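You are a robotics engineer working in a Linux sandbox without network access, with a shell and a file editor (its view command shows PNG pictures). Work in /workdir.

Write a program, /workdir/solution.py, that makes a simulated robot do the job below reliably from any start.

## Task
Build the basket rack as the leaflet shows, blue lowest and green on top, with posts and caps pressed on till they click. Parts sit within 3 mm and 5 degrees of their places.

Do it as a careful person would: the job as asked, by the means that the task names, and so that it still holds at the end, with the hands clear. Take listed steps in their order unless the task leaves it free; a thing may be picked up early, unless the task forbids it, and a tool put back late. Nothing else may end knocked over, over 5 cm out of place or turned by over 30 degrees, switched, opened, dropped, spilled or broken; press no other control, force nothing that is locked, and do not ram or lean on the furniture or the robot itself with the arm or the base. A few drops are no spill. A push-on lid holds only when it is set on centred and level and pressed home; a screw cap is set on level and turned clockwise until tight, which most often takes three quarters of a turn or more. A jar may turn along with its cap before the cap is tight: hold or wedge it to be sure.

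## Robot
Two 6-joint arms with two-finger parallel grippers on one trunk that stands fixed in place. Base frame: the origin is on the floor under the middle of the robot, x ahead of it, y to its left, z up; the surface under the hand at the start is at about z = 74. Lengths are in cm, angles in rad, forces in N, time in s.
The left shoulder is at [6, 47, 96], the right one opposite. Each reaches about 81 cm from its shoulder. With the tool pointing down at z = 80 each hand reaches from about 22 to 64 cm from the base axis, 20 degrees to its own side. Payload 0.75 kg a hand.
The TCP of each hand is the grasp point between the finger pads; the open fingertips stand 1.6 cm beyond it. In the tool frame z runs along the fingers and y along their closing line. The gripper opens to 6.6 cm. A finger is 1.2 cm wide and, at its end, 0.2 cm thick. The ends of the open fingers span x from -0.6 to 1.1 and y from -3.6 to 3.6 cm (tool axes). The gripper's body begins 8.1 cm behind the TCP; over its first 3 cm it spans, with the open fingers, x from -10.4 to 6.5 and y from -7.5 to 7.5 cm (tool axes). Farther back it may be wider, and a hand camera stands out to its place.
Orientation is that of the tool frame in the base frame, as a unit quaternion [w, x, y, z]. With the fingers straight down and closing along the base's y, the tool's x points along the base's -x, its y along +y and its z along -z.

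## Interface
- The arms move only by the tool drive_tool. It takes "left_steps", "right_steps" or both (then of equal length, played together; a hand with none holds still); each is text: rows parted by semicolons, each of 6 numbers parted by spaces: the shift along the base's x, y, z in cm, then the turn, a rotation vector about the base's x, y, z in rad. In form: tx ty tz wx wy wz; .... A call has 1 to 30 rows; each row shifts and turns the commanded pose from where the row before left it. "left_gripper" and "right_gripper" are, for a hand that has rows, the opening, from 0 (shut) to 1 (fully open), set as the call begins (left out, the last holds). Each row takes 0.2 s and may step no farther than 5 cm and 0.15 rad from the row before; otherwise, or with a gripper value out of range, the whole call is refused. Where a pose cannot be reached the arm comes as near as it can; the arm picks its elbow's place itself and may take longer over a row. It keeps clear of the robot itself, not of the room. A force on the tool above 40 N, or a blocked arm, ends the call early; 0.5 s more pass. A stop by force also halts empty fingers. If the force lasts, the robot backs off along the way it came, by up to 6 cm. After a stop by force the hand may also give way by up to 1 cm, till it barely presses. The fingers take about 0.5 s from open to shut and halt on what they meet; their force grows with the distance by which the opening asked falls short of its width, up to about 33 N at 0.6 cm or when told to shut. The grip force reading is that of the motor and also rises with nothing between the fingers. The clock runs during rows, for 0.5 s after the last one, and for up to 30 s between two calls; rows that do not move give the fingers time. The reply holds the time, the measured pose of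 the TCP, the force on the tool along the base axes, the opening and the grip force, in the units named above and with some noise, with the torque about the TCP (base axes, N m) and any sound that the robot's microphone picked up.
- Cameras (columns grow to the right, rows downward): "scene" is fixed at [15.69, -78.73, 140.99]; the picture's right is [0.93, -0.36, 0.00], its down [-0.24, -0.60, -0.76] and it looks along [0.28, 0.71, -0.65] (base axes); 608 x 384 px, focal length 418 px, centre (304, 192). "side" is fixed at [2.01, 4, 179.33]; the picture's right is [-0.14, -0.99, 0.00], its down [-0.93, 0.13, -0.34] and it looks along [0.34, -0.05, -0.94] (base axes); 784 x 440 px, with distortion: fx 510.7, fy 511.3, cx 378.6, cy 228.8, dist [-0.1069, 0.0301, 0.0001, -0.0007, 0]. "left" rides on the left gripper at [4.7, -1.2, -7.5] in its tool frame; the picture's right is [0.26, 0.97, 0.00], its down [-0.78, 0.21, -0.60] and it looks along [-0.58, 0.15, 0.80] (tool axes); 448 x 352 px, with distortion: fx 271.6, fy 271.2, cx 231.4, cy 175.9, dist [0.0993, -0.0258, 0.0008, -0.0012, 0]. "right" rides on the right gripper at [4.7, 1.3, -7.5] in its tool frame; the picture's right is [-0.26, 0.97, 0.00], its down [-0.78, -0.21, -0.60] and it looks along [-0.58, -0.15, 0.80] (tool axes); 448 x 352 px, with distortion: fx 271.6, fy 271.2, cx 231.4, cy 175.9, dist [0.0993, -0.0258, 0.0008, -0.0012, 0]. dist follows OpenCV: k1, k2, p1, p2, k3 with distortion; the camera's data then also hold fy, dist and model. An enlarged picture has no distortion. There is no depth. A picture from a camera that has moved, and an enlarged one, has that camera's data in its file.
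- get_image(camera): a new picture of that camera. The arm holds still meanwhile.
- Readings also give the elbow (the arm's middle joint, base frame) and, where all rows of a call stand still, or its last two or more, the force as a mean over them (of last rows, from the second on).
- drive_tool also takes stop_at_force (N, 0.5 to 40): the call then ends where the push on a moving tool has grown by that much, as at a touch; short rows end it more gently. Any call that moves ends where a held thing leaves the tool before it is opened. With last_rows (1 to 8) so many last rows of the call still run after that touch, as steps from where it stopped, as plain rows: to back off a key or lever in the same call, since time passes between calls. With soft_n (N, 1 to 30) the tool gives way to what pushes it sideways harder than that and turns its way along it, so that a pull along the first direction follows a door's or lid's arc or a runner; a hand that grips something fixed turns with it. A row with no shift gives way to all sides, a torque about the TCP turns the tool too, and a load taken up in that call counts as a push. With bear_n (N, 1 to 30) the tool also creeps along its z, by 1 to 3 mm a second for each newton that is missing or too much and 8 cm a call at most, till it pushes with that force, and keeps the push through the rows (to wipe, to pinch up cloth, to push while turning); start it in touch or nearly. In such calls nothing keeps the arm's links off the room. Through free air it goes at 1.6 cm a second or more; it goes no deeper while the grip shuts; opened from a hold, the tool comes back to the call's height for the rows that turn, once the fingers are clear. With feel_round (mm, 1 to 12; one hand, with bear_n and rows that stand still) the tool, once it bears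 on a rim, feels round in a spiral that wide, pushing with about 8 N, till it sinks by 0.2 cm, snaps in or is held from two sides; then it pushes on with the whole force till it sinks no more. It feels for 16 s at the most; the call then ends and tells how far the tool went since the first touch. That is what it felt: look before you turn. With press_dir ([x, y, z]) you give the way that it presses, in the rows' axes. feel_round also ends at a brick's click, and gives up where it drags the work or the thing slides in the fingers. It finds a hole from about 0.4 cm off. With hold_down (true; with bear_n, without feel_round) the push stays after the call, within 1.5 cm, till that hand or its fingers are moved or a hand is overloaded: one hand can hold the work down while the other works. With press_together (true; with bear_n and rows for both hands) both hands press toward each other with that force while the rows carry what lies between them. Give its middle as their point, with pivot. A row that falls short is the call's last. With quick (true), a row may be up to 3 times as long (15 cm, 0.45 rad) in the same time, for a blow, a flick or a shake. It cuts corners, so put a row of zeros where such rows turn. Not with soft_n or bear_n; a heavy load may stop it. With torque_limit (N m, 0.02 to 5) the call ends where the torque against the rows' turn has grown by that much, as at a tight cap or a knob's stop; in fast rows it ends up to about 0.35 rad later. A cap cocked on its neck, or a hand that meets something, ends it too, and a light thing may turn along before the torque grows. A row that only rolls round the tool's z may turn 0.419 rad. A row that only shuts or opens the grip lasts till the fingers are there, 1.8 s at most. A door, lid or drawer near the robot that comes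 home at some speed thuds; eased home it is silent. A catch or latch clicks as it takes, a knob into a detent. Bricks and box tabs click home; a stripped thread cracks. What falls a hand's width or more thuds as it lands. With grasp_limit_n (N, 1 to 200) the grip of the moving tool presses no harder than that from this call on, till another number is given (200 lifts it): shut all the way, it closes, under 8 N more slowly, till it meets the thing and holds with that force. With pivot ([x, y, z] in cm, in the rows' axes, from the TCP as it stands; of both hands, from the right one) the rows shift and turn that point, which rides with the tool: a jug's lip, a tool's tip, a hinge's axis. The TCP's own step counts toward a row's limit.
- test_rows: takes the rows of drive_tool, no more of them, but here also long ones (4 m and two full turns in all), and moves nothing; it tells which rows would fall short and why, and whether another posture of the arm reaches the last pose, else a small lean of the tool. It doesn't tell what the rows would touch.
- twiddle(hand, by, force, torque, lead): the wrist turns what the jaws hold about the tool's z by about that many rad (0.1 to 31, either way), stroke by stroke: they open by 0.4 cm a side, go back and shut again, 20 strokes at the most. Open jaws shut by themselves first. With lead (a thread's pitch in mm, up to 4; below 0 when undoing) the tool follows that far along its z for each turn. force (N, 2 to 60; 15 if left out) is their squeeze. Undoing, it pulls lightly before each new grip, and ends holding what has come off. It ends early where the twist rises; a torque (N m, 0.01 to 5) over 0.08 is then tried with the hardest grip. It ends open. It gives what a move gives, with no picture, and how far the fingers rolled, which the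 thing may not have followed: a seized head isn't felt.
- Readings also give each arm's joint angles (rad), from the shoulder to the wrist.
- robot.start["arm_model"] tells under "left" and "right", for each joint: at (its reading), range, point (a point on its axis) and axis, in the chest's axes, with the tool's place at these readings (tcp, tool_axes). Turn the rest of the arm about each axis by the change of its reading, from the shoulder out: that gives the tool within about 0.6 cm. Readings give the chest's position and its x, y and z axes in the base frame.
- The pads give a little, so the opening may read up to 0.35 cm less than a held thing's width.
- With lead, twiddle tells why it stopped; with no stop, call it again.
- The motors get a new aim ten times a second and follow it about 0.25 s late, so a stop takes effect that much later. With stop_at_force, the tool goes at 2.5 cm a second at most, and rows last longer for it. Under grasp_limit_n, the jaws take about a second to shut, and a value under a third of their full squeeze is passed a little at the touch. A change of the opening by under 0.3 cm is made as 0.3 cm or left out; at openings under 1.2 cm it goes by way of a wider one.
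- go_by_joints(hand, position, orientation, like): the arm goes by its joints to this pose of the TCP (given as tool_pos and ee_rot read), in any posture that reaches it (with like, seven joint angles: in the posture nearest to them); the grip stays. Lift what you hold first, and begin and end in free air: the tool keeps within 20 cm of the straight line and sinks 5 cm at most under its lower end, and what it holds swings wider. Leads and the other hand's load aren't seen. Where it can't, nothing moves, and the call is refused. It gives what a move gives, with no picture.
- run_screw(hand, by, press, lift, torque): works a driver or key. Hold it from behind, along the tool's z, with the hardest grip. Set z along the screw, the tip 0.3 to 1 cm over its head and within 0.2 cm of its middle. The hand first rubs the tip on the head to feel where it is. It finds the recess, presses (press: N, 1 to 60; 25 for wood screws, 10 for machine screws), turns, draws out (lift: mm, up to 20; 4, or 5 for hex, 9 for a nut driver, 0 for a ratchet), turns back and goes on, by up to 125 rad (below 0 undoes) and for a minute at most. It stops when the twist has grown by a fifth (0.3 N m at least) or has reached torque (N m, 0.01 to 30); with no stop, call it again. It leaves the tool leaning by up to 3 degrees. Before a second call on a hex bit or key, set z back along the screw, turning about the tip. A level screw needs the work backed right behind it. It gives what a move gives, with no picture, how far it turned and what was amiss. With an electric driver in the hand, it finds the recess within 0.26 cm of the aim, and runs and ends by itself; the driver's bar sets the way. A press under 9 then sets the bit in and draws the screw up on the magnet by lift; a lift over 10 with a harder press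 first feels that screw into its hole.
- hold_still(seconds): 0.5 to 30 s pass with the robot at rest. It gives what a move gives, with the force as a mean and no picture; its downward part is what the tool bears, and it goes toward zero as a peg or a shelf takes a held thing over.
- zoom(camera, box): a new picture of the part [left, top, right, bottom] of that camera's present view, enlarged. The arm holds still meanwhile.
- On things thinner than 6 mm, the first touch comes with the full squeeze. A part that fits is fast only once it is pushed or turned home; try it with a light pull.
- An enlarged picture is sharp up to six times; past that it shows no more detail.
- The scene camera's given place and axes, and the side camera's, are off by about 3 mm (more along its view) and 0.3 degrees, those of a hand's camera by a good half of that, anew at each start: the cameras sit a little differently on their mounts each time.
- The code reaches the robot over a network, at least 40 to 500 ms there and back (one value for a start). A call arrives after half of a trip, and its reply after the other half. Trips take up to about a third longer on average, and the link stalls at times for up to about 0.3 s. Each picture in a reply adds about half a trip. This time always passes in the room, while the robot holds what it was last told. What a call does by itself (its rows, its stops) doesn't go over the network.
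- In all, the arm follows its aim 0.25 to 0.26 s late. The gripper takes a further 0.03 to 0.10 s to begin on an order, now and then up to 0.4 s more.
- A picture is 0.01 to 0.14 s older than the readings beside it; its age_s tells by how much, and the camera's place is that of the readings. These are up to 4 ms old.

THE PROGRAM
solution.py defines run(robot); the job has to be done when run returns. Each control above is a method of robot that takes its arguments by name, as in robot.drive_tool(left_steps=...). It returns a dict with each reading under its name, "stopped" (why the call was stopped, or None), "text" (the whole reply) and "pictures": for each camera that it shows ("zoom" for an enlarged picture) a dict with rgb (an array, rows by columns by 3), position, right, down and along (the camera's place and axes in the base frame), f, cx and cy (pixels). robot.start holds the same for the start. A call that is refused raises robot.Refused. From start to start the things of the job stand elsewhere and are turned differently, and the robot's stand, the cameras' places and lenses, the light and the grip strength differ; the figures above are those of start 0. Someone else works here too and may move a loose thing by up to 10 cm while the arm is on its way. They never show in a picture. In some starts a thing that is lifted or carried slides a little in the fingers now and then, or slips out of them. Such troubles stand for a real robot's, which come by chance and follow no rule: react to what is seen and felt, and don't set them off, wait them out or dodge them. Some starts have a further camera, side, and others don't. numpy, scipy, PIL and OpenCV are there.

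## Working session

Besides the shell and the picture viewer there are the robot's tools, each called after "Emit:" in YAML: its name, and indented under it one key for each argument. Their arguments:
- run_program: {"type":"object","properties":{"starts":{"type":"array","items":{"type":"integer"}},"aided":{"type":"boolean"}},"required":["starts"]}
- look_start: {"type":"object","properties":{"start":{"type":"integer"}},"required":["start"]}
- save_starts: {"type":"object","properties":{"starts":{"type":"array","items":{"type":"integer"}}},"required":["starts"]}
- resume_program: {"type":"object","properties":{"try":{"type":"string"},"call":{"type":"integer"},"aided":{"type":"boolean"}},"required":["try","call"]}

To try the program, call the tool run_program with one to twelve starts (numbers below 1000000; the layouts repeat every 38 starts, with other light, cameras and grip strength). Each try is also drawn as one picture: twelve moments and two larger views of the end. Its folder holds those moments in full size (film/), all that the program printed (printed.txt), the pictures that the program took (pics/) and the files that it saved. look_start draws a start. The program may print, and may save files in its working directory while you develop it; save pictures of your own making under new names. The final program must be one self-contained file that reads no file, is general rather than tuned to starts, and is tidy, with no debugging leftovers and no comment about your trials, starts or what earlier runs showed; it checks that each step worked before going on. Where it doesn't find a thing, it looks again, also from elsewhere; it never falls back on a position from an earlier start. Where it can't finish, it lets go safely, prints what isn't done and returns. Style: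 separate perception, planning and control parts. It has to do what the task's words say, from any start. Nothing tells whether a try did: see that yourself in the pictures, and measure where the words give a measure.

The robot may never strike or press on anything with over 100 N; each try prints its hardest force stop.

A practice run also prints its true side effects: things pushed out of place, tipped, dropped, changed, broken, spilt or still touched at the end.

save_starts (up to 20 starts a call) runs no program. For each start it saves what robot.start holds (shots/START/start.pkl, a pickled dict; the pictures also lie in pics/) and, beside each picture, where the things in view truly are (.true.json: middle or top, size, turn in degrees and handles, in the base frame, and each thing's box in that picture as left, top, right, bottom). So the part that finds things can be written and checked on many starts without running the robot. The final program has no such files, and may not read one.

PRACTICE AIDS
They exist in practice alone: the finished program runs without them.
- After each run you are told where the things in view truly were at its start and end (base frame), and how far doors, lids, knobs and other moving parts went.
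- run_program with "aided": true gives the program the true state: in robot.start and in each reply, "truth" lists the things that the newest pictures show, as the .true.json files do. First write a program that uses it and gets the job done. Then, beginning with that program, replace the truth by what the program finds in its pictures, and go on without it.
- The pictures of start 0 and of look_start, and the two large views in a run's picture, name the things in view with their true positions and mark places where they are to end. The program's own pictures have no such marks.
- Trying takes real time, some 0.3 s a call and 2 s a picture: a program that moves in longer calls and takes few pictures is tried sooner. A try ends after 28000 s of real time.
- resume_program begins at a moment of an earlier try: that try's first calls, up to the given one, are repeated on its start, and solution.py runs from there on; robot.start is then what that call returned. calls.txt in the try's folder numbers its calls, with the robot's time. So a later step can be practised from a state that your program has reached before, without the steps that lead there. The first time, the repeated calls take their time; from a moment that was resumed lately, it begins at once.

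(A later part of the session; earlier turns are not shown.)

```bash
cd /workdir; cat src/g0_task.py
```

```text
# =============================================================================
# The job
# =============================================================================

# Postures of the right arm that show the table and bring out its errors; mirrored for the left.
SURVEY_POSTURES = np.array([
    [0.39, 0.08, 1.97, 0.99, 0.38, 1.37], [-0.19, -0.40, 2.14, 0.71, 1.14, 1.57],
    [0.55, 0.22, 1.65, -0.03, 1.94, -0.04], [0.95, -0.03, 1.90, -0.05, 1.24, -0.86],
    [0.17, 0.06, 1.68, -0.46, 1.31, -1.66], [0.82, 0.55, 1.06, -0.59, 1.38, -1.29],
    [0.90, 0.49, 1.36, -0.92, 1.56, -1.77], [1.54, 0.05, 2.20, -1.20, 0.93, -1.60]])
# Height above its seat at which a part first meets the rack.
ENTRY = {"post": PEG_LENGTH, "cap": PEG_LENGTH, "basket": PEG_LENGTH, "divider": 4.2, "cup": 1.45}
CLICK_FORCES = (10, 17, 23, 28, 33)


class Builder:
    def __init__(self, robot):
        self.arms = {side: Arm(robot, side) for side in SIDES}
        self.eyes = Eyes(robot, self.arms)
        self.loose, self.region, self.rack = [], None, None
        self.holder = self.held = self.hold = None

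    # ---- What is where

    @property
    def scene(self):
        return [*self.loose, *self.rack.seats]

    def parts(self, kind, colour):
        return [body for body in self.loose if (body.kind, body.colour) == (kind, colour)]

    def other(self, arm):
        return next(other for other in self.arms.values() if other is not arm)

    def room(self, side, without=None, extra=(), other_parked=True):
        arm = self.arms[side]
        other = self.other(arm)
        solids = [(body.shape, body.pose) for body in (*self.scene, *extra) if body is not without]
        q = PARKED if other_parked else other.q
        solids += [*arm_solids(other.model, q), (finger_shape(other.opening), other.model.true_tool(q))]
        return Room(arm.model, solids, self.region)

    def room_now(self, arm, without=None):
        return self.room(arm.side, self.held if arm is self.holder else without, other_parked=False)

    def survey(self):
        for arm in self.arms.values():
            arm.reset_aim()
            arm.follow([np.r_[arm.q[0], PARKED[1:5], arm.q[5]], PARKED], rest=1)
        survey = Survey()
        for name in self.eyes.fixed:
            survey.add(self.eyes.look(name), trusted=True)
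        for side, arm in self.arms.items():
            for q in SURVEY_POSTURES:
                arm.follow([q * arm.model.signs], rest=1)
                survey.add(self.eyes.look(side))
            arm.follow([PARKED])
        survey.review()
        self.loose = survey.bodies
        for body in self.loose:
            body.set_pose(body.pose)
        self.region = Region(self.loose)
        self.rack = Rack(choose_site(self.region, [body for body in self.loose if body.colour != "blue"]))

    def check_on(self, arm, body):
        """Fits a loose body anew as the arm sees it; a setback if it isn't there."""
        before = body.pose
        views = self.eyes.look_at([body], self.scene, [arm.side, *self.eyes.fixed])
        body.placement = lying_freely(body, 0.5)
        share, _ = support(adjust(slackened(views, arm.side), [body], self.scene, (12, 6, 3, 2)), body)
        body.set_pose(body.pose if share > 0.55 else before)
        if share <= 0.55:
            raise Setback(f"the {body.kind} isn't where it was")

    def measure_held(self, focus):
        arm, body = self.holder, self.held
        body.set_pose(arm.tool @ self.hold)
        views = self.eyes.look_at([body, *self.rack.top_tier()], self.scene, self.eyes.lenses, focus)
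        body.set_pose(arm.tool @ self.hold)
        part_share, rack_share = fit_held(views, arm, body, self.rack, self.scene)
        if rack_share < 0.4:
            raise Setback("the rack isn't where it was")
        if part_share < 0.4:
            raise Setback(f"the {body.kind} doesn't show in the fingers")
        self.hold = inverse(arm.tool) @ body.pose

    # ---- Moves

    def travel(self, arm, q, opening=None, without=None):
        load = moved_probes(self.hold, part_probes(self.held.kind)) if arm is self.holder else None
        room = self.room_now(arm, without)
        route = None if q is None else room.route(arm.q, q, opening or arm.opening, load)
        if route is None:
            raise Setback(f"the {arm.side} arm has no clear way")
        arm.follow(route, rest=1, opening=opening)

    def slide(self, arm, pose, pace=0.5):
        q, path = arm.q, []
        way = difference(pose, arm.tool)
        count = math.ceil(norm(way[:3]) / 2.2 + 1e-3)
        for k in range(count):
            q = arm.model.true_joints(nudged(arm.tool, way * (k + 1) / count), q)
            if q is None:
                raise Setback(f"the {arm.side} arm doesn't reach")
            path.append(q)
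        arm.follow(path, pace, rest=1)

    def park(self, arm):
        if np.abs(arm.q - PARKED).max() > 0.1:
            self.travel(arm, PARKED)

    def watch(self, arm, target, distance, worth):
        """Turns an arm's camera on a point; tells whether it could."""
        route = vantage(self.room_now(arm), arm.q, target, distance, worth)
        if route:
            arm.follow(route, rest=1, opening=FULL_OPENING)
        return bool(route)

    def pick(self, transfer):
        arm, stance, grasp = self.arms[transfer.side], transfer.pick, transfer.grasp
        body = stance.subject
        self.park(self.other(arm))
        self.travel(arm, stance.room.posture(shifted(stance.tool, stance.way)), stance.opening)
        planned = body.pose
        self.check_on(arm, body)
        motion = body.pose @ inverse(planned)
        if body.kind == "cap" or body.pose[2, 2] > 0.9 and body.kind == "post":
            motion = frame(body.pose[:3, 3] - planned[:3, 3])
        tool = motion @ stance.tool
        self.slide(arm, shifted(tool, 0.25 * UP))
        arm.nudge(tool)
        arm.settle(tool, 0.14, 2)
        arm.grip(0.0)
        if not max(grasp.width - 0.4, 0.1) < arm.opening < grasp.width + 0.1 + 2 * abs(grasp.skew):
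            raise Setback(f"the fingers shut to {arm.opening:.2f} cm on the {body.kind}")
        self.holder, self.held = arm, body
        self.hold = inverse(arm.tool) @ tool @ inverse(grasp.pose)
        self.slide(arm, shifted(tool, stance.lift))

    def let_go(self, stance):
        arm = self.holder
        arm.grip(stance.opening)
        self.holder = self.held = None
        self.slide(arm, shifted(arm.tool, stance.way))

    def set_down(self, stance):
        arm, body = self.holder, self.held
        self.travel(arm, stance.room.posture(shifted(stance.tool, stance.lift)))
        self.slide(arm, shifted(stance.tool, 0.6 * UP))
        arm.lower(stance.tool, 0.6)
        body.set_pose(stance.part_pose)
        self.let_go(stance)
        self.check_on(arm, body)

    # ---- Seating a part

    def seated_tool(self, stance, seat):
        """The tool pose that puts the held part on its seat, nearest to the planned one."""
        kind = self.held.kind
        pose = self.rack.pose @ seat
        if kind in ("post", "cap"):
            turn = inverse(pose) @ stance.tool @ self.hold
            pose = pose @ turn_z(math.atan2(turn[1, 0] - turn[0, 1], turn[0, 0] + turn[1, 1]))
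        elif pose[:3, 0] @ stance.part_pose[:3, 0] < 0:
            pose = pose @ turn_z(math.pi)
        return pose @ inverse(self.hold)

    def align(self, stance, seat, offset, tolerance):
        """Brings the held part to an offset from its seat, by sight; gives the seated tool pose."""
        arm = self.holder
        for _ in range(4):
            self.measure_held((self.rack.pose @ seat)[:3, 3])
            tool = self.seated_tool(stance, seat)
            error = norm(difference(shifted(tool, offset), arm.tool) * ERROR_WEIGHTS)
            if error > 0.5:
                self.slide(arm, shifted(tool, offset + 0.2 * UP), 0.3)
            arm.settle(shifted(tool, offset), tolerance)
            if error < 2.5 * tolerance:
                break
        return tool

    def post_lookout(self, seat):
        """Has the idle arm watch the seat."""
        target = (self.rack.pose @ seat)[:3, 3] + 3 * UP
        self.held.set_pose(self.holder.tool @ self.hold)
        blockers = self.room_now(self.other(self.holder))

        def worth(eye):
            line = np.column_stack([np.linspace(eye, target, 12)[:8], np.zeros(8)])
            return 0.5 * blockers.gap(line, 5.0) - 2 * abs(unit(eye - target)[2] - 0.6)
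        self.watch(self.other(self.holder), target, 28.0, worth)

    def seat_held(self, stance, seat):
        arm, body = self.holder, self.held
        kind, entry = body.kind, ENTRY[body.kind]
        fine = kind in ("divider", "cup")
        aside = 0.6 * -stance.part_pose[:3, 1] if kind == "cup" else np.zeros(3)
        self.travel(arm, stance.room.posture(shifted(stance.tool, stance.lift)))
        if kind not in ("post", "cap"):
            self.post_lookout(seat)
        if not fine:
            self.slide(arm, shifted(stance.tool, (entry + 1.5) * UP))
        if kind == "cup":
            self.align(stance, seat, aside + (entry + 0.6) * UP, 0.2)
        for attempt in range(4):
            clicks = arm.clicks
            tool = self.align(stance, seat, (entry + 0.4) * UP, 0.06 if fine else 0.1)
            if arm.lower(shifted(tool, (entry - 0.7) * UP), 0.4 if fine else 0.6) < 0.3:
                if not fine:
                    break
                self.measure_held((self.rack.pose @ seat)[:3, 3])
                tool = self.seated_tool(stance, seat)
                if norm(difference(tool, arm.tool) * (1, 1, 0, 6, 6, 6)) < 0.35:
                    break
            self.slide(arm, shifted(arm.tool, 1.5 * UP), 0.3)
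        else:
            raise Setback(f"the {kind} doesn't go into its seat")
        arm.lower(tool, 0.8)
        if kind in ("post", "cap") and arm.clicks == clicks and not arm.press(CLICK_FORCES):
            raise Setback(f"the {kind} doesn't click")
        if kind in ("basket", "divider"):
            arm.press((6,))
        self.loose.remove(body)
        self.rack.add(body, seat)
        self.let_go(stance)

    # ---- Choosing what to do

    def set_aside(self, body, goals):
        """Moves a body to a free spot, if possible one from which it can go to one of the goals."""
        others = [other for other in self.scene if other is not body]
        shoulders = [arm.model.shoulder for arm in self.arms.values()]
        spots = list(itertools.islice(free_spots(self.region, self.rack.pose, body, others, shoulders), 12))
        rest, period = RESTS[body.kind][0]
        yaws = np.linspace(0, period, max(1, round(period / 0.7)), False)

        def rooms_later(side, _):
            return self.room(side, body)

        for grasps in filter(None, (grasps_of(body.kind), far_grasps_of(body.kind))):
            poses = [spot @ turn_z(yaw) @ rest for spot in spots for yaw in yaws]
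            fallback = plan_transfer(self.room, [body], poses, 16.0, grasps)
            if fallback is None:
                continue
            for spot in spots[:6]:
                poses = [pose for pose in (spot @ turn_z(yaw) @ rest for yaw in yaws)
                         if plan_transfer(rooms_later, [Body(body.kind, body.colour, pose)], goals, 2.2)]
                transfer = poses and plan_transfer(self.room, [body], poses, fallback.cost + 2, grasps)
                if transfer:
                    break
            transfer = transfer or fallback
            self.pick(transfer)
            self.set_down(transfer.place)
            return True
        return False

    def goals_of(self, body):
        return next(([self.rack.pose @ seat for seat in seats] for kind, colour, seats in STEPS
                     if (kind, colour) == (body.kind, body.colour)), [self.rack.pose])

    def fetch(self, bodies, goals):
        """Picks up one of the bodies in a grasp that suits one of the goals; gives the stance there."""
        for _ in range(5):
            transfer = plan_transfer(self.room, bodies, goals, 4.5)
            if transfer is None and any(self.set_aside(body, goals) for body in bodies):
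                continue
            transfer = transfer or plan_transfer(self.room, bodies, goals, 12.0)
            if transfer:
                self.pick(transfer)
                return transfer.place
            neighbours = sorted((body for body in self.loose if body not in bodies),
                                key=lambda body: norm(body.middle - bodies[0].middle) - body.shape.radius)
            if not any(self.set_aside(body, self.goals_of(body)) for body in neighbours[:4]):
                break
        raise Setback(f"no grasp on the {bodies[0].kind} is in reach")

    def make_room(self, height):
        """Sets aside what would be under the rack, or out of reach once it has a basket so high."""
        future = [Body("basket", "blue", self.rack.pose)]
        future += [Body(kind, colour, self.rack.pose @ seat) for kind, colour, seats in STEPS[:5]
                   for seat in seats if seat[2, 3] < height + TIER - 1]

        def rooms_later(side, body):
            return self.room(side, body, future)

        def in_the_way(body):
            gap = footprint_gap(self.rack.pose, body)
            return body.colour != "blue" and (gap < SITE_MARGIN - 0.3 and height == 0 or (
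                gap < 12 and body.kind != "basket" and not can_pick(rooms_later, body, 3.5)
                and can_pick(self.room, body, 3.5)))

        pending = list(filter(in_the_way, self.loose))
        while pending:
            moved = next((body for body in pending if self.set_aside(body, self.goals_of(body))), None)
            if moved is None:
                break
            pending.remove(moved)

    def set_base(self):
        self.make_room(0)
        blue = self.parts("basket", "blue")[0]
        self.set_down(self.fetch([blue], [self.rack.pose]))
        self.loose.remove(blue)
        self.rack.move(blue.pose)
        self.rack.add(blue, np.eye(4))

    def mount(self, kind, colour, seats):
        if kind == "basket":
            self.make_room(seats[0][2, 3])
        stance = self.fetch(self.parts(kind, colour), [self.rack.pose @ seat for seat in seats])
        self.seat_held(stance, seats[stance.subject])
        del seats[stance.subject]

    def build(self):
        self.survey()
        self.set_base()
        for kind, colour, seats in STEPS:
            seats = list(seats)
            while seats:
                self.mount(kind, colour, seats)
        for arm in self.arms.values():
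            self.park(arm)


def run(robot):
    Builder(robot).build()
```

```bash
cd /workdir; cat src/f0_control.py src/e1_grasp.py
```

```text
# =============================================================================
# Control
# =============================================================================

COMPLIANCE = np.array([4.0, 3.6, 3.2, 8.0, 5.5, 45.0]) * 1e-3      # rad per N m
LEAST_REVERSAL = np.array([0.8, 5.0, 1.5, 2.0, 2.0, 3.0]) * 1e-3   # not worth turning a joint back for
ERROR_WEIGHTS = np.array([1, 1, 0.5, 6, 6, 6])


class Setback(Exception):
    """A step didn't go as planned."""


class Arm:
    """Moves one arm along paths of true joint angles, allowing for its sag and friction."""

    def __init__(self, robot, side):
        self.robot, self.side = robot, side
        self.model = ArmModel(side, robot.start)
        self.push, self.clicks = 0.0, 0
        self.note(robot.start)
        self.lead = np.zeros(6)         # how far each motor's aim is ahead of its joint, sag apart
        self.aim = self.model.tool(self.read_q - self.sag(self.read_q))

    def note(self, reply):
        def reading(name):
            return np.asarray(reply[f"{self.side}_{name}"], float)
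        q = self.model.from_readings(reading("joint angles"))
        rest = reading("tool_pos") - self.model.tool(q)[:3, 3]
        self.read_q = q + np.clip(np.linalg.pinv(self.model.jacobian(q)[:3]) @ rest, -1e-3, 1e-3)
        self.opening = float(reading("opening"))
        self.force = reading("mean force" if f"{self.side}_mean force" in reply else "force")
        self.clicks += sum(line.count("snap") + line.count("click")
                           for line in reply["text"].splitlines() if line.startswith("heard"))
        self.reply = reply

    @property
    def q(self):
        return self.read_q + self.model.offsets(self.read_q)

    @property
    def tool(self):
        return self.model.true_tool(self.q)

    def sag(self, q):
        """How far the joints give under the arm's weight and the tool's downward push."""
        return COMPLIANCE * (self.model.gravity(q) + self.push / 100 * self.model.jacobian(q)[2])

    def friction(self, q):
        """How far an aim has to be ahead of its joint to move it."""
        return 1e-3 * (np.array([2.0, 10.0, 3.0, 2.0, 4.5, 3.0])
                       + np.array([0, 1.3, 1.6, 0, 0, 0]) * np.abs(self.model.gravity(q)))

    def reset_aim(self):
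        """Learns the commanded pose anew by giving one outright; in free air only."""
        self.aim = self.model.tool(self.read_q - self.sag(self.read_q))
        turn = rotation_vector(self.aim[:3, :3])
        quaternion = np.r_[math.cos(norm(turn) / 2), math.sin(norm(turn) / 2) * unit(turn)]
        self.note(self.robot.go_by_joints(hand=self.side, position=self.aim[:3, 3].tolist(),
                                          orientation=quaternion.tolist()))
        self.measure_lead()

    def measure_lead(self):
        self.lead = self.model.joints(self.aim, self.read_q) + self.sag(self.read_q) - self.read_q

    def send(self, aims, opening=None, **options):
        """Plays the tool poses as rows."""
        if opening is not None:
            options[f"{self.side}_gripper"] = opening / FULL_OPENING
        for first in range(0, len(aims), 30):
            rows = []
            for aim in aims[first:first + 30]:
                row = np.round(difference(aim, self.aim), 5)
                self.aim = nudged(self.aim, row)
                rows.append(" ".join(f"{value:.5f}" for value in row))
            self.note(self.robot.drive_tool(**{f"{self.side}_steps": "; ".join(rows)}, **options))
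            self.measure_lead()
            if self.reply["stopped"]:
                raise Setback(f"the {self.side} arm was stopped: {self.reply['stopped']}")

    def follow(self, path, pace=1.0, rest=0, opening=None, **options):
        """Moves through the true joint angles of a path, at a share of the top speed."""
        q, lead, aims = self.read_q, self.lead, []
        start = q - self.sag(q) + lead
        for waypoint in path:
            goal = waypoint - self.model.offsets(waypoint)
            travel = goal - q
            lead = np.where(np.abs(travel) > 1e-3, np.sign(travel) * self.friction(goal), lead)
            end = goal - self.sag(goal) + lead
            aims += self.rows_between(start, end, pace)
            q, start = goal, end
        self.send(aims + aims[-1:] * rest, opening, **options)

    def rows_between(self, start, end, pace):
        for count in itertools.count(1):
            poses = [self.model.tool(start + (end - start) * k / count) for k in range(count + 1)]
            steps = np.array([difference(b, a) for a, b in zip(poses, poses[1:])])
            if max(norm(steps[:, :3], axis=1).max() / 4.8, norm(steps[:, 3:], axis=1).max() / 0.145) <= pace:
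                return poses[1:]

    def nudge(self, pose, push=0.0):
        """One correction toward a true pose close by, bearing down with so many newtons."""
        jacobian = self.model.jacobian(self.q) * ERROR_WEIGHTS[:, None]
        error = difference(pose, self.tool) * ERROR_WEIGHTS
        travel = np.linalg.solve(jacobian, error)
        friction = self.friction(self.read_q)
        moving = np.abs(travel) > np.where(travel * self.lead < 0, LEAST_REVERSAL, 7e-4)
        travel = np.linalg.lstsq(jacobian * moving, error, rcond=None)[0]
        way = np.sign(travel) * moving
        lead = np.where(moving, way * np.maximum(way * self.lead, 0.95 * friction), self.lead)
        start = self.read_q - self.sag(self.read_q) + self.lead
        self.push = push
        end = (self.read_q - self.sag(self.read_q) + travel
               + np.clip(lead, -friction - 0.005, friction + 0.005))
        aims = self.rows_between(start, end, 0.25)
        self.send(aims + aims[-1:] * 2)

    def settle(self, pose, tolerance=0.1, rounds=4):
        """Corrects the aim until the readings put the tool at the true pose."""
        for _ in range(rounds):
            if norm(difference(pose, self.tool) * ERROR_WEIGHTS) > tolerance:
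                self.nudge(pose)

    def lower(self, pose, step):
        """Comes down to a pose in steps, till it is there or meets something; gives the height left."""
        stalls = 0
        while True:
            height = self.tool[2, 3] - pose[2, 3]
            if height < 0.12 or stalls == 2:
                return height
            self.nudge(shifted(pose, max(height - step, 0) * UP))
            gained = height - self.tool[2, 3] + pose[2, 3]
            stalls = stalls + 1 if gained < 0.3 * min(step, height) else 0

    def press(self, forces):
        """Bears down harder and harder till a click is heard, then eases off; tells if it was."""
        pose, clicks = self.tool, self.clicks
        for force in forces:
            pose[2, 3] = self.tool[2, 3] - 0.1
            self.nudge(pose, force)
            if self.clicks > clicks:
                break
        pose[2, 3] = self.tool[2, 3]
        self.nudge(pose)
        return self.clicks > clicks

    def grip(self, opening):
        self.send([self.aim], opening)


# =============================================================================
# Planning: grasps and places
# =============================================================================

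# The pose is the tool's in the part's frame; with a skew, the shutting fingers turn the part by so much.
Grasp = collections.namedtuple("Grasp", "pose width cost skew", defaults=[0.0])
Transfer = collections.namedtuple("Transfer", "cost side grasp pick place")
FINGER_END = np.array([0.25, 0.0, 1.6])
STANDOFF = 6.0
SITE_MARGIN = 1.5


def grasp_pose(end, closing, along):
    """The tool pose with the middle of the fingers' ends at a point."""
    return frame(end, np.column_stack([np.cross(closing, along), closing, along])) @ frame(-FINGER_END)


def round_grasps(height, slant, beyond, cost):
    """Across a post or cap, slanted from its axis, the fingers ending so far beyond that axis."""
    along = np.array([math.sin(slant), 0, -math.cos(slant)])
    return [Grasp(grasp_pose(height * UP + beyond * along, sign * Y_AXIS, along), 2.1, cost + extra)
            for sign, extra in ((-1, 0), (1, 0.9))]


def wall_grasps(rim, normal, inward, lean, depth, cost, width=0.3):
    """Across a wall, reaching over a point of its rim and leaning along it."""
    along = rotation(lean * normal) @ inward
    end = rim + depth * inward + 0.6 * depth * (along / math.cos(lean) - inward)
    return [Grasp(grasp_pose(end, sign * normal, along), width, cost + 0.8 * lean ** 2) for sign in (-1, 1)]


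@functools.lru_cache(None)
def grasps_of(kind):
    grasps, leans = [], np.radians([0, -15, 15, -30, 30, -42, 42, -54, 54])
    if kind == "post":
        for slant in np.radians([38, 50, 62, 76, 90, 110, 126, 140]):
            for (height, cost), (below, extra) in itertools.product(
                    ((4.6, 0), (5.6, 0.4), (3.4, 0.5), (1.8, 2.0)), ((0.78, 0), (0.42, 2.0))):
                beyond = (below - 0.5 * abs(math.cos(slant))) / math.sin(slant)
                grasps += round_grasps(height, slant, beyond, cost + extra + 1.2 * abs(slant - 0.87))
        grasps += round_grasps(6.0, 0.0, 1.0, 0.8) + round_grasps(5.6, 0.35, 1.0, 0.5)
    elif kind == "cap":
        for slant in np.radians([0, 14, 28, 40, 52, 70, 90]):
            grasps += round_grasps(1.1, slant, 0.62, 0.5 * slant)
    elif kind == "basket":
        rims = [(np.array([s * 9.41, 0, 4.45]), X_AXIS, 0.2) for s in (-1, 1)]
        rims += [(np.array([x, s * 6.41, 4.45]), Y_AXIS, 0) for s in (-1, 1) for x in (-4.4, 4.4)]
        for (rim, normal, cost), lean in itertools.product(rims, leans):
            grasps += wall_grasps(rim, normal, -UP, lean, 3.0 * math.cos(lean), cost)
    elif kind == "divider":
        for (x, cost), lean in itertools.product(((0, 0), (-2.5, 0.8), (2.5, 0.8), (-4.8, 5), (4.8, 5)), leans):
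            grasps += wall_grasps(np.array([x, 0, 3.97]), Y_AXIS, -UP, lean, 2.6 * math.cos(lean), cost)
    else:
        rims = [(np.array([0, -2.4, 4.95]), Y_AXIS, 0)]
        rims += [(np.array([s * 2.66, -0.35, 4.95]), X_AXIS, 0.2) for s in (-1, 1)]
        for (rim, normal, cost), lean in itertools.product(rims, leans[:7]):
            grasps += wall_grasps(rim, normal, -UP, lean, 2.1 * math.cos(lean) ** 2, cost, 0.25)
        for lean in np.radians(np.arange(-60, 91, 15)):
            along = rotation(lean * X_AXIS) @ -UP
            grasps += [Grasp(grasp_pose((0, -0.35, 3.1) + 0.7 * along, sign * X_AXIS, along), 5.55,
                             0.3 + 0.2 * abs(lean)) for sign in (-1, 1)]
    return [grasp for grasp in grasps if fits_part(kind, grasp.pose, grasp.width + 0.7)]


@functools.lru_cache(None)
def far_grasps_of(kind):
    """Skewed grasps for a long part that lies across the arm's way at the end of its reach."""
    return [grasp._replace(skew=skew, cost=grasp.cost + 3 + 4 * abs(skew))
            for grasp in grasps_of(kind) if kind in ("post", "divider") and 0.4 < abs(grasp.pose[2, 2]) < 0.8
            for skew in (-0.3, 0.3, -0.55, 0.55)]


def fits_part(kind, tool, opening):
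    """Whether the open hand, placed in a part's frame, stays clear of that part."""
    probes = moved_probes(tool, hand_probes(round(opening, 1)))
    return (SHAPES[kind].distance(probes[:, :3]) - probes[:, 3]).min() > 0.05


def equivalents(kind, pose):
    """The poses in which a part looks the same as in this one."""
    if kind in ("post", "cap"):
        down = -pose[2, :3]
        if abs(down[2]) < 0.7:
            return [pose @ turn_z(heading(down) + spin) for spin in (0, -0.16, 0.16, -0.33, 0.33)]
        return [pose @ turn_z(spin) for spin in np.arange(24) * math.pi / 12]
    return [pose] if kind == "cup" else [pose, pose @ turn_z(math.pi)]


def discomfort(q):
    """How poorly a posture suits fine work: a straight wrist or elbow, or joints near their ends."""
    excess = np.array([0.6 - q[4], q[4] - 1.8, 1.2 - q[2], abs(q[3]) - 2.0, abs(q[5]) - 2.4])
    return np.maximum(excess, 0) @ (3, 2, 2, 2, 3) + 0.12 * abs(q[3]) + 0.08 * abs(q[5])


class Stance:
    """The hand at a part in one pose, with the opening and the way by which it comes and goes."""

    def __init__(self, room, subject, kind, part_pose, grasp):
        self.room, self.subject, self.kind, self.grasp = room, subject, kind, grasp
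        self.part_pose, self.tool = part_pose, part_pose @ grasp.pose
        if grasp.skew:
            pivot = frame(apply(self.tool, FINGER_END - UP))
            self.tool = pivot @ turn_z(grasp.skew) @ inverse(pivot) @ self.tool
        self.q = room.posture(self.tool) if self.tool[2, 2] < 0.1 else None
        self.cost = np.inf if self.q is None else discomfort(self.q)
        self.examined = False
        self.opening = self.way = self.lift = None

    def examine(self):
        """Adds what the surroundings cost."""
        if not self.examined:
            self.examined = True
            self.cost += self.choose_opening()
            if self.cost < np.inf:
                self.cost += self.choose_ways()

    def choose_opening(self):
        best = np.inf
        for spare, cost in ((0.7, 1.2), (1.2, 0.35), (1.8, 0)):
            opening = min(self.grasp.width + spare + 5 * abs(self.grasp.skew), FULL_OPENING)
            probes = moved_probes(self.tool, hand_probes(round(opening, 1)))
            if (probes[:, 2] - probes[:, 3]).min() < TABLE:
                break
            room = self.room.clearance(self.q, opening, enough=0.7, floor=0)
            if room < 0:
                break
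            cost += 2 * (0.7 - room)
            if cost < best and fits_part(self.kind, inverse(self.part_pose) @ self.tool, opening):
                best, self.opening = cost, opening
        return best

    def is_free(self, offset, opening, load=None):
        path = self.room.straight(self.tool, shifted(self.tool, offset), 2.0)
        return path is not None and all(
            self.room.clearance(q, opening, enough=0.7, floor=0) > min(0.2 * k, 0.5)
            and (load is None or self.room.gap(moved_probes(self.room.model.true_tool(q), load), 0) > -0.1)
            for k, q in enumerate(path[1:]))

    def choose_ways(self):
        closing, back = self.tool[:3, 1], -self.tool[:3, 2]
        up = unit(UP - closing * closing[2])
        inward = unit((self.room.model.shoulder - self.tool[:3, 3]) * (1, 1, 0))
        load = moved_probes(inverse(self.grasp.pose), part_probes(self.kind))
        ways = (STANDOFF * way for way in (unit(up + back), back, up))
        self.way = next((way for way in ways if self.is_free(way, self.opening)), None)
        if self.way is None:
            return np.inf
        lifts = (7 * UP, 6 * UP + 2 * inward)
        self.lift = next((lift for lift in lifts if self.is_free(lift, self.grasp.width, load)), None)
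        return np.inf if self.lift is None else float(self.lift is not lifts[0])


def cheapest(stances, limit):
    """The stance that costs least, if less than the limit; examines no more than needed."""
    while stances:
        stance = min(stances, key=lambda item: item.cost)
        if stance.cost >= limit:
            break
        if stance.examined:
            return stance
        stance.examine()
    return None


def plan_transfer(rooms, bodies, goals, limit, grasps=None):
    """The best way to take one of some like bodies to one of some poses, or None.

    rooms(side, body) gives an arm's room without that body.
    """
    kind, options, best = bodies[0].kind, [], None
    for side in SIDES:
        sources = [(room, body, pose) for body in bodies for room in [rooms(side, body)]
                   for pose in equivalents(kind, body.pose)]
        room = rooms(side, bodies[0] if len(bodies) == 1 else None)
        targets = [(room, k, pose) for k, goal in enumerate(goals) for pose in equivalents(kind, goal)]
        for grasp in grasps or grasps_of(kind):
            if grasp.cost >= limit:
                continue
            picks = [Stance(room, body, kind, pose, grasp) for room, body, pose in sources]
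            options.append((grasp.cost + min(pick.cost for pick in picks), side, grasp, picks, targets))
    for bound, side, grasp, picks, targets in sorted(options, key=lambda option: option[0]):
        if bound >= limit:
            break
        pick = cheapest(picks, limit - grasp.cost)
        place = pick and cheapest([Stance(room, k, kind, pose, grasp._replace(skew=0))
                                   for room, k, pose in targets], limit - grasp.cost - pick.cost)
        if place:
            limit = grasp.cost + pick.cost + place.cost
            best = Transfer(limit, side, grasp, pick, place)
    return best


def can_pick(rooms, body, limit):
    stances = [Stance(room, body, body.kind, pose, grasp) for side in SIDES for room in [rooms(side, body)]
               for grasp in grasps_of(body.kind) if grasp.cost < 2
               for pose in equivalents(body.kind, body.pose)]
    return cheapest(stances, limit) is not None


def footprint_gap(pose, body):
    """How far a body is from the footprint of a basket at a pose, seen from above."""
    points = apply(inverse(pose) @ body.pose, part_probes(body.kind)[:, :3])
    return norm(np.maximum(np.abs(points[:, :2]) - (10.5, 7.5), 0), axis=1).min()


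def choose_site(region, bodies):
    """A pose for the blue basket where both arms can build on it, with little to clear away."""
    def cost(site):
        x, y, turn = site
        pose = frame((x, y, TABLE)) @ turn_z(QUARTER + turn)
        gaps = np.array([footprint_gap(pose, body) for body in bodies])
        effort = np.array([3.0 if body.kind == "basket" else 1.0 for body in bodies])
        overhang = region.corners[:, 0].min() - apply(pose, SHAPES["basket"].corners)[:, 0].min()
        return (effort @ (gaps < SITE_MARGIN) + 0.25 * (gaps < 5).sum() + 3 * max(overhang, 0)
                + ((x - 36) / 5.5) ** 2 + (y / 5) ** 2 + (turn / 0.5) ** 2)
    x, y, turn = min(itertools.product(np.arange(32, 44, 1.5), np.arange(-6, 6.1, 1.5),
                                       np.linspace(-0.36, 0.36, 5)), key=cost)
    return frame((x, y, TABLE)) @ turn_z(QUARTER + turn)


def free_spots(region, site, body, others, shoulders):
    """Places on the table where a body can be set aside, the handiest first and some way apart."""
    spots = np.array(list(itertools.product(np.arange(24, 58, 1.5), np.arange(-58, 54, 1.5), [TABLE + 0.3])))
    radius = norm(apply(RESTS[body.kind][0][0], body.shape.vertices)[:, :2], axis=1).max()
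    room = np.min([other.shape.distance(apply(inverse(other.pose), spots)) for other in others], 0) - radius
    aloof = norm(np.maximum(np.abs(apply(inverse(site), spots)[:, :2]) - (10.5, 7.5), 0), axis=1) - radius
    reach = np.min([norm(spots[:, :2] - shoulder[:2], axis=1) for shoulder in shoulders], 0)
    cost = (0.5 * np.maximum(4 - room, 0) + 0.2 * np.maximum(11 - aloof, 0) + 0.06 * np.abs(reach - 42)
            + 0.02 * norm(spots - body.middle, axis=1) + 0.15 * np.maximum(32 - spots[:, 0], 0))
    cost[(room < 1.2) | (aloof < 3) | (region.depth(spots) < radius)] = np.inf
    while cost.min() < np.inf:
        spot = spots[cost.argmin()]
        yield frame((*spot[:2], TABLE))
        cost[norm(spots - spot, axis=1) < 7] = np.inf


def vantage(room, start, target, distance, worth):
    """A route to a posture from which the hand's camera sees a point, or None.

    worth(eye) tells what a camera at that place is worth, about 0 to 5.
    """
    to_tool = frame(axes=rotation((-0.25, 0, 0))) @ inverse(room.model.mount)
    options = []
    for azimuth, elevation in itertools.product(np.arange(12) * math.pi / 6, (0.35, 0.7, 1.05, 1.35)):
        sight = frame(target) @ turn_z(azimuth) @ turn_y(QUARTER + elevation) @ frame((0, 0, -distance))
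        postures = [room.posture(sight @ turn_z(roll) @ to_tool) for roll in np.arange(8) * math.pi / 4]
        postures = [q for q in postures if q is not None]
        if postures:
            value = worth(sight[:3, 3])
            options += [(0.35 * norm(q - start) + 0.3 * discomfort(q) - value, q) for q in postures]
    free = (q for _, q in sorted(options, key=lambda option: option[0])
            if room.clearance(q, FULL_OPENING, enough=4.0) > 3.5)
    routes = (room.route(start, q, FULL_OPENING) for q in itertools.islice(free, 4))
    return next(filter(None, routes), None)
```

```bash
cd /workdir; cat src/a0_head.py src/b0_kin.py src/b1_model.py src/c1_parts.py src/e0_room.py
```

```text
"""Builds the three-tier basket rack of the leaflet with two soft arms.

Perception fits shape models of the parts to picture edges, planning searches
grasps and paths with a model of the arms, and control steers a held part on to
its seat by what the hand's camera sees. Lengths are in cm, angles in rad.
"""
import collections
import copy
import functools
import heapq
import itertools
import math
import os

os.environ.setdefault("OPENBLAS_NUM_THREADS", "1")

import cv2
import numpy as np

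cv2.setNumThreads(1)


# =============================================================================
# Geometry
# =============================================================================

X_AXIS, Y_AXIS, UP = np.eye(3)
norm = np.linalg.norm


def unit(v):
    return v / (norm(v, axis=-1, keepdims=True) + 1e-12)


def wrap(angle, period=2 * math.pi):
    return (angle + period / 2) % period - period / 2


def rotation(vector):
    """Rotation matrix of a rotation vector."""
    return cv2.Rodrigues(np.asarray(vector, float))[0]


def rotation_vector(matrix):
    half = 0.5 * np.array([matrix[2, 1] - matrix[1, 2], matrix[0, 2] - matrix[2, 0],
                           matrix[1, 0] - matrix[0, 1]])
    if half @ half < 1e-7 and np.trace(matrix) > 0:
        return half
    return cv2.Rodrigues(np.ascontiguousarray(matrix))[0].ravel()


def frame(position=(0, 0, 0), axes=None):
    """Homogeneous 4 x 4 pose."""
    pose = np.eye(4)
    pose[:3, 3] = position
    if axes is not None:
        pose[:3, :3] = axes
    return pose


def turn_y(angle):
    c, s = math.cos(angle), math.sin(angle)
    return np.array([[c, 0, s, 0], [0, 1, 0, 0], [-s, 0, c, 0], [0, 0, 0, 1.0]])


def turn_z(angle):
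    c, s = math.cos(angle), math.sin(angle)
    return np.array([[c, -s, 0, 0], [s, c, 0, 0], [0, 0, 1, 0], [0, 0, 0, 1.0]])


def inverse(pose):
    return frame(-pose[:3, :3].T @ pose[:3, 3], pose[:3, :3].T)


def apply(pose, points):
    return np.asarray(points, float) @ pose[:3, :3].T + pose[:3, 3]


def shifted(pose, offset):
    return frame(pose[:3, 3] + offset, pose[:3, :3])


def nudged(pose, step):
    """The pose shifted by step[:3] and turned about its own origin by step[3:]."""
    return frame(pose[:3, 3] + step[:3], rotation(step[3:]) @ pose[:3, :3])


def difference(pose, origin):
    """The step with which nudged() takes origin to pose."""
    return np.concatenate([pose[:3, 3] - origin[:3, 3],
                           rotation_vector(pose[:3, :3] @ origin[:3, :3].T)])


def orthonormal(matrix):
    u, _, vt = np.linalg.svd(matrix)
    return u @ vt


def heading(vector):
    return math.atan2(vector[1], vector[0])


def swing(source, target):
    """The smallest rotation that takes one unit vector to another."""
    axis = np.cross(source, target)
    return rotation(unit(axis) * math.atan2(norm(axis), source @ target))


# =============================================================================
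# Model of the arms
# =============================================================================

SIDES = ("left", "right")
UPPER_ARM = (5.955, 0.0, 30.0)
FOREARM = 30.0
HAND_LENGTH = 19.97
FULL_OPENING = 6.6
JOINT_LOW = np.array([-3.05, -1.81, 0.04, -3.05, -1.83, -3.05])
JOINT_HIGH = np.array([3.05, 1.22, 3.10, 3.05, 2.19, 3.05])
POINTING_DOWN = turn_y(math.pi)


class Chain:
    """Kinematics of an arm: waist, shoulder, elbow, forearm roll, wrist bend, wrist roll."""

    def __init__(self, shoulder):
        self.shoulder = np.asarray(shoulder, float)

    def links(self, q):
        """Frames after each of the six joints, then the tool's."""
        waist = frame(self.shoulder) @ turn_z(q[0])
        upper = waist @ turn_y(q[1])
        fore = upper @ frame(UPPER_ARM) @ turn_y(q[2])
        rolled = fore @ frame((0, 0, FOREARM)) @ turn_z(q[3])
        wrist = rolled @ turn_y(q[4])
        hand = wrist @ turn_z(q[5])
        return waist, upper, fore, rolled, wrist, hand, hand @ frame((0, 0, HAND_LENGTH))

    def tool(self, q):
        return self.links(q)[-1]

    def axes(self, q):
        """A point on each joint's axis, the axes' directions, and the tool's pose."""
        links = self.links(q)
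        points = np.array([link[:3, 3] for link in links[:6]])
        directions = np.array([link[:3, k] for link, k in zip(links, (2, 1, 1, 2, 1, 2))])
        return points, directions, links[-1]

    def jacobian(self, q):
        points, directions, tool = self.axes(q)
        return np.vstack([np.cross(directions, tool[:3, 3] - points).T, directions.T])

    def joints(self, pose, near=None):
        """Elbow-up joint angles for a tool pose, or None where it is out of reach."""
        wrist = pose[:3, 3] - HAND_LENGTH * pose[:3, 2] - self.shoulder
        upper, kink = math.hypot(*UPPER_ARM), math.atan2(UPPER_ARM[0], UPPER_ARM[2])
        cosine = (wrist @ wrist - upper ** 2 - FOREARM ** 2) / (2 * upper * FOREARM)
        if abs(cosine) > 1:
            return None
        bend = math.acos(cosine)
        lean = (math.atan2(math.hypot(*wrist[:2]), wrist[2])
                - math.atan2(FOREARM * math.sin(bend), upper + FOREARM * cosine))
        m = (turn_z(heading(wrist)) @ turn_y(lean + bend)).T @ pose
        q = np.array([heading(wrist), lean - kink, bend + kink, math.atan2(m[1, 2], m[0, 2]),
                      math.atan2(math.hypot(m[0, 2], m[1, 2]), m[2, 2]),
                      math.atan2(m[2, 1], -m[2, 0])])
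        if near is None:
            return q
        options = (near + wrap(q - near), near + wrap(flipped_wrist(q) - near))
        return min(options, key=lambda option: np.abs(option - near).sum())


def flipped_wrist(q):
    """The other set of wrist angles that gives the same tool pose."""
    return np.array([q[0], q[1], q[2], wrap(q[3] + math.pi), -q[4], wrap(q[5] + math.pi)])


# Link number, mass in kg and centre of mass in the link's frame.
LINK_MASSES = ((1, 0.8, (2, 0, 22)), (2, 0.32, (0, 0, 10)), (3, 0.41, (0, 0, -5)),
               (4, 0.12, (0, 0, 4.5)), (5, 0.6, (-1.5, 0, 10)))


class ArmModel(Chain):
    """An arm's nominal chain, with a fitted account of how the real arm differs from it.

    Joint angles are "read" as the motors tell them or "true" as the links stand.
    """

    def __init__(self, side, start):
        given = start["arm_model"][side]
        super().__init__(np.round(np.add(start["chest position"], given["point"][1]), 1))
        self.side = side
        self.signs = np.array([-1, 1, 1, -1, 1, -1] if side == "left" else [1] * 6)
        tool = self.tool(self.from_readings(given["at"]))
        self.mount = inverse(tool) @ camera_pose(start["pictures"][side])
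        # Joint offsets, their give under torque, the base's shift and tilt, the camera's seat.
        self.errors = Unknown([0.02] * 3 + [0.05] * 3 + [1e-5, 4e-4, 1e-3, 4e-3, 3e-3, 8e-3]
                              + [0.6, 0.25, 0.12, 0.004, 0.008, 1e-5] + [0.14] * 3 + [0.003] * 3)

    def from_readings(self, angles):
        return np.asarray(angles, float)[[0, 1, 3, 4, 5, 6]] * self.signs

    def gravity(self, q):
        """Torque of the arm's weight about each joint, in N m."""
        links = self.links(q)
        points, directions, _ = self.axes(q)
        torque = np.zeros(6)
        for k, mass, centre in LINK_MASSES:
            lever = apply(links[k], centre) - points[:k + 1]
            torque[:k + 1] += 0.0981 * mass * (directions[:k + 1, 1] * lever[:, 0]
                                               - directions[:k + 1, 0] * lever[:, 1])
        return torque

    def base(self, errors=None):
        """The motion that takes the nominal chain to where the real one stands."""
        errors = self.errors.value if errors is None else errors
        return nudged(frame(self.shoulder), errors[12:18]) @ frame(-self.shoulder)

    def offsets(self, q):
        """True less read joint angles."""
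        return self.errors.value[:6] + self.errors.value[6:12] * self.gravity(q)

    def true_tool(self, true_q):
        return self.base() @ self.tool(true_q)

    def true_joints(self, pose, near=None):
        return self.joints(inverse(self.base()) @ pose, near)

    def true_mount(self, errors=None):
        errors = self.errors.value if errors is None else errors
        return nudged(self.mount, errors[18:])

    def camera_placement(self, read_q):
        torque = self.gravity(read_q)
        return Placement(lambda e: self.base(e) @ self.tool(read_q + e[:6] + e[6:12] * torque)
                         @ self.true_mount(e), self.errors)


TABLE = 74.0
WORK_AREA = np.array([[17.0, -68.0], [80.0, 62.0]])
CORNERS = np.array([(9.4, 6.4), (9.4, -6.4), (-9.4, -6.4), (-9.4, 6.4)])
BASKET_HEIGHT = 4.5
POST_LENGTH = 7.0
POST_RADIUS = 1.05
PEG_LENGTH = 1.2


def inside_work_area(points):
    return np.all((points[..., :2] > WORK_AREA[0]) & (points[..., :2] < WORK_AREA[1]), axis=-1)


def pegged_column(x, y, height, radius):
    return [(x, y, 0, height, radius, radius), (x, y, height, height + 1.03, 0.6, 0.6),
            (x, y, height + 1.03, height + PEG_LENGTH, 0.6, 0.44)]


def basket_shape():
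    """Origin under the middle, x along the long walls."""
    blocks, cones = [block((-9.5, 9.5), (-6.5, 6.5), (0.02, 0.3))], []
    for s in (-1, 1):
        blocks.append(block((s * 9.27, s * 9.55), (-6.4, 6.4), (0, 4.45)))
        blocks.append(block((-9.4, 9.4), (s * 6.27, s * 6.55), (0, 4.45)))
    for (x, y), (sx, sy) in zip(CORNERS, np.sign(CORNERS)):
        blocks.append(block((sx * 0.2, sx * 0.5), (sy * 5.76, y), (0.1, 3.8)))
        cones += pegged_column(x, y, BASKET_HEIGHT, 1.1)
    return Shape(blocks, cones)


def cup_shape():
    """Origin under the middle, the hook toward +y."""
    blocks = [block((-2.55, 2.55), ys, (0, 4.95)) for ys in ((-2.53, -2.28), (1.58, 1.83))]
    blocks += [block((s * 2.53, s * 2.78), (-2.28, 1.58), (0, 4.95)) for s in (-1, 1)]
    blocks += [block((-2.6, 2.6), (-2.35, 1.65), (0.02, 0.25)),
               block((-2, 2), (1.7, 2.58), (4.7, 4.96)), block((-2, 2), (2.29, 2.58), (3.25, 4.7))]
    return Shape(blocks, [(x, y, 0, 4.95, 0.3, 0.3) for x in (-2.47, 2.47) for y in (-2.22, 1.52)])


SHAPES = {
    "basket": basket_shape(),
    "cup": cup_shape(),
    "post": Shape(cones=pegged_column(0, 0, POST_LENGTH, POST_RADIUS)),
    "cap": Shape(cones=[(0, 0, 0, 1.65, 1.05, 1.05)], domes=[(0, 0, 1.65, 2.43, 1.05)]),
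    "divider": Shape([block((-6.15, 6.15), (-0.15, 0.15), (0, 3.97)),
                      block((-4.9, 4.9), (-0.8, 0.8), (0, 0.22))]),
}


KIT = {("basket", "blue"): 1, ("basket", "pink"): 1, ("basket", "green"): 1, ("cup", "yellow"): 2,
       ("divider", "yellow"): 1, ("post", "white"): 8, ("cap", "white"): 4}


def resting(kind, turn):
    """Pose of a part so turned that it rests on z = 0 with its middle over the origin."""
    shape, pose = SHAPES[kind], frame(axes=rotation(turn))
    return shifted(pose, -np.r_[apply(pose, shape.middle)[:2], apply(pose, shape.vertices)[:, 2].min()])


QUARTER = math.pi / 2
# The ways a part can rest, the usual one first, each with the yaw after which it looks the same.
RESTS = {kind: [(resting(kind, turn), period * math.pi) for turn, period in ways] for kind, ways in {
    "basket": [((0, 0, 0), 1)],
    "post": [((0, QUARTER, 0), 2), ((0, 0, 0), 0)],
    "cap": [((0, 0, 0), 0), ((0, QUARTER, 0), 2), ((0, math.pi, 0), 0)],
    "divider": [((0, 0, 0), 1), ((QUARTER + 0.17, 0, 0), 2)],
    "cup": [((0, 0, 0), 2), ((QUARTER, 0, 0), 2), ((0.22 - QUARTER, 0, 0), 2), ((0, QUARTER, 0), 2),
            ((0, -QUARTER, 0), 2), ((0, math.pi, 0), 2)],
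}.items()}


def finger_shape(opening, margin=0.0):
    """Both fingers in the tool frame, grown by a margin."""
    gap, m = opening / 2, margin
    return Shape([taper(((-0.25 - m, 0.75 + m), (s * (gap - m), s * (gap + 0.2 + m)), 1.6 + m),
                        ((-2.8 - m, 2.5 + m), (s * (gap + 0.7 - m), s * (gap + 3.3 + m)), -5.2))
                  for s in (-1, 1)])


HAND = Shape([block((-2.2, 3.2), (-7.6, 7.6), (-10.3, -7.3)), block((3.2, 6.7), (-2.9, 2.9), (-10.0, -6.7)),
              block((-4.0, 1.8), (-2.4, 2.4), (-13.5, -10.3)), block((-11.7, -2.2), (-2.4, 2.4), (-14.0, -8.6))],
             [(0, 0, -23.0, -13.5, 3.5, 3.5)])
ARM_LINK = Shape(cones=[(0, 0, -3.0, 33.0, 4.2, 4.2)])
PEDESTAL = Shape(cones=[(0, 0, -14.0, -4.0, 10.5, 10.5), (0, 0, -4.0, 4.0, 7.0, 7.0)])


def arm_solids(model, q):
    """Shapes and poses of an arm's parts, without the fingers."""
    base, links = model.base(), model.links(q)
    return [(HAND, base @ links[6]), (ARM_LINK, base @ links[2]),
            (ARM_LINK, base @ links[1] @ turn_y(0.1)), (PEDESTAL, base @ links[0])]


TIER = BASKET_HEIGHT + POST_LENGTH


def corner_seats(height):
    return [frame((x, y, height)) for x, y in CORNERS]


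# The leaflet's steps after the blue basket: kind, colour and seats in that basket's frame.
STEPS = [
    ("post", "white", corner_seats(BASKET_HEIGHT)),
    ("basket", "pink", [frame((0, 0, TIER))]),
    ("post", "white", corner_seats(TIER + BASKET_HEIGHT)),
    ("basket", "green", [frame((0, 0, 2 * TIER))]),
    ("cap", "white", corner_seats(2 * TIER + BASKET_HEIGHT)),
    ("divider", "yellow", [frame((0, 0, 2 * TIER + 0.3)) @ turn_z(QUARTER)]),
    ("cup", "yellow", [frame((s * 11.43, 0, 2 * TIER - 0.2)) @ turn_z(s * QUARTER) for s in (-1, 1)]),
]


# =============================================================================
# Planning: free space and paths
# =============================================================================

PLATFORM = Shape([block((-30.0, 17.8), (-61.0, 61.0), (60.0, 83.5))])
FOREARM_BODY = Shape(cones=[(0, 0, 0.0, 25.0, 3.0, 3.0)])
PARKED = np.array([0.0, -0.6, 1.6, 0.0, 1.8, 0.0])
LEAST_WRIST_BEND = 0.22


def probes_of(shape, spacing, pad):
    """Points on a shape's edges and round sides, each with the room it needs."""
    points = [shape.creases(spacing)[0], shape.blocks.reshape(-1, 3)]
    for x, y, z0, z1, r0, _ in shape.cones:
        points += [(x, y, z) + r0 * np.array([turn_z(a)[:3, 0] for a in np.arange(8) * math.pi / 4])
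                   for z in np.arange(z0 + spacing, z1, spacing)]
    points = np.vstack(points)
    return np.column_stack([points, np.full(len(points), pad)])


def moved_probes(pose, probes):
    return np.column_stack([apply(pose, probes[:, :3]), probes[:, 3]])


@functools.lru_cache(None)
def hand_probes(opening):
    fingers = probes_of(finger_shape(opening), 0.7, 0.0)
    fingers[:, 3] = np.interp(fingers[:, 2], (-5, 1.6), (0.4, 0.1))
    return np.vstack([fingers, probes_of(HAND, 2.0, 0.5)])


@functools.lru_cache(None)
def part_probes(kind):
    return probes_of(SHAPES[kind], 2.0 if kind == "basket" else 1.0, 0.0)


class Region:
    """The convex stretch of table that the parts were found on; other things may stand beyond it."""

    def __init__(self, bodies):
        points = np.vstack([apply(body.pose, body.shape.vertices)[:, :2] for body in bodies])
        self.corners = cv2.convexHull(points.astype(np.float32))[:, 0].astype(float)
        self.normals = unit(np.roll(self.corners, -1, axis=0) - self.corners)[:, ::-1] * (1, -1)
        self.offsets = (self.normals * self.corners).sum(1)

    def depth(self, points):
        """How far inside the region the points lie."""
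        return (self.offsets - points[..., :2] @ self.normals.T).min(-1)

    def room_ahead(self, points):
        """How far points are from where the leaflet or the carton may stand."""
        far = self.normals[:, 0] > 0.3
        room = (self.offsets[far] + 2.5 - points[:, :2] @ self.normals[far].T).min(1)
        return np.maximum(room, 57 - points[:, 0]) + 0.25 * (points[:, 2] - TABLE)


class Room:
    """The space in which one arm can move among solids, given as shapes with poses."""

    def __init__(self, model, solids, region=None):
        self.model, self.region = model, region
        self.solids = [(shape, inverse(pose)) for shape, pose in solids]
        self.centres = np.array([apply(pose, shape.middle) for shape, pose in solids])
        self.radii = np.array([shape.radius for shape, _ in solids])
        self.base = model.base()
        self.to_chain = inverse(self.base)

    def posture(self, pose):
        """True joint angles that put the tool at a pose, or None."""
        q = self.model.joints(self.to_chain @ pose)
        if (q is None or (q < JOINT_LOW + 0.1).any() or (q > JOINT_HIGH - 0.06).any()
                or q[4] < LEAST_WRIST_BEND or q[2] < 0.45):
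            return None
        return q

    def straight(self, start, end, step=2.5):
        """Postures along the straight way between two tool poses, or None."""
        way = difference(end, start)
        count = math.ceil(max(norm(way[:3]) / step, norm(way[3:]) / 0.2, 1))
        path = [self.posture(nudged(start, way * k / count)) for k in range(count + 1)]
        if any(q is None for q in path) or np.abs(np.diff(path, axis=0)).max() > 0.5:
            return None
        return path

    def gap(self, probes, enough=2.0):
        """The least room that placed probes have, as far as it is less than enough."""
        points, pads = probes[:, :3], probes[:, 3]
        gaps = [enough]
        reach = np.sqrt(((points[:, None] - self.centres) ** 2).sum(-1)) - self.radii - pads[:, None]
        for k in np.flatnonzero(reach.min(0) < enough):
            (shape, to_local), close = self.solids[k], reach[:, k] < enough
            gaps.append((shape.distance(apply(to_local, points[close])) - pads[close]).min())
        return min(gaps)

    def clearance(self, q, opening, load=None, enough=2.0, floor=TABLE):
        """The least room round the arm in a posture; a load is given as probes in the tool frame."""
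        links = [self.base @ link for link in self.model.links(q)]
        hand = hand_probes(round(opening, 1))
        hand = hand if load is None else np.vstack([hand, load])
        ahead = hand[:, 2] > -14.5
        hand = moved_probes(links[6], hand)
        spine = np.linspace(links[2][:3, 3], links[3][:3, 3], 9)
        probes = np.vstack([hand, np.column_stack([spine, np.full(9, 4.8)])])
        points, pads = probes[:, :3], probes[:, 3]
        room = np.minimum(np.minimum(points[:, 2] - floor, 68 - np.abs(points[:, 1])),
                          PLATFORM.distance(points))
        if self.region:
            room = np.minimum(room, self.region.room_ahead(points))
        own = [(shape.distance(apply(inverse(pose), hand[ahead, :3])) - hand[ahead, 3]).min() + spare
               for shape, pose, spare in ((FOREARM_BODY, links[2], 0), (PEDESTAL, links[0], 0))]
        if min(own) < 0:
            return min(own)
        return min((room - pads).min(), self.gap(probes, enough))

    def passable(self, start, end, opening, load, margins):
        """Whether the joints can run straight between two postures that have the given room."""
        sweep = np.abs(end - start) @ (65, 65, 50, 22, 28, 13 if load is None else 16)
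        done = 0.0
        while done < sweep:
            need = min(1.2, margins[0] + 0.08 * done, margins[1] + 0.08 * (sweep - done))
            room = self.clearance(start + (end - start) * done / sweep, opening, load, 7.0)
            if room < need:
                return False
            done += max(1.5, 1.5 * room)
        return True

    def stopovers(self, q):
        """Postures higher up and farther back than one."""
        tool = self.base @ self.model.tool(q)
        back = unit((self.model.shoulder - tool[:3, 3]) * (1, 1, 0))
        postures = [self.posture(shifted(tool, rise * UP + retreat * back))
                    for rise, retreat in ((7, 0), (15, 3), (8, 12), (26, 8), (32, 20))]
        postures += [self.posture(shifted(tool, -9 * tool[:3, 2])), q - (0, 0.3, 0, 0, 0, 0),
                     q - (0, 0.65, 0, 0, 0, 0), np.r_[q[0], PARKED[1:3], q[3:]],
                     np.r_[q[0], PARKED[1:5], q[5]]]
        return [posture for posture in postures if posture is not None]

    def route(self, start, end, opening, load=None):
        """The quickest way between two postures by way of a few stopovers, or None."""
        nodes = [start, end, *self.stopovers(start), *self.stopovers(end), PARKED]
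        spans = np.abs(np.array(nodes)[:, None] - nodes) * (1.6, 1.6, 1.3, 1, 1, 1)
        costs = norm(spans, axis=-1) + 0.15

        @functools.lru_cache(None)
        def margin(k):
            room = self.clearance(nodes[k], opening, load)
            return room - 0.15 if k < 2 else 1.2 if room > 1.2 else None

        queue, reached = [(costs[0, 1], 0.0, (0,))], set()
        while queue:
            _, cost, way = heapq.heappop(queue)
            here = way[-1]
            if here in reached or margin(here) is None or len(way) > 1 and not self.passable(
                    nodes[way[-2]], nodes[here], opening, load, (margin(way[-2]), margin(here))):
                continue
            if here == 1:
                return [nodes[k] for k in way[1:]]
            reached.add(here)
            for k in set(range(len(nodes))) - reached:
                heapq.heappush(queue, (cost + costs[here, k] + (k != 1) * costs[k, 1],
                                       cost + costs[here, k], (*way, k)))
        return None
```

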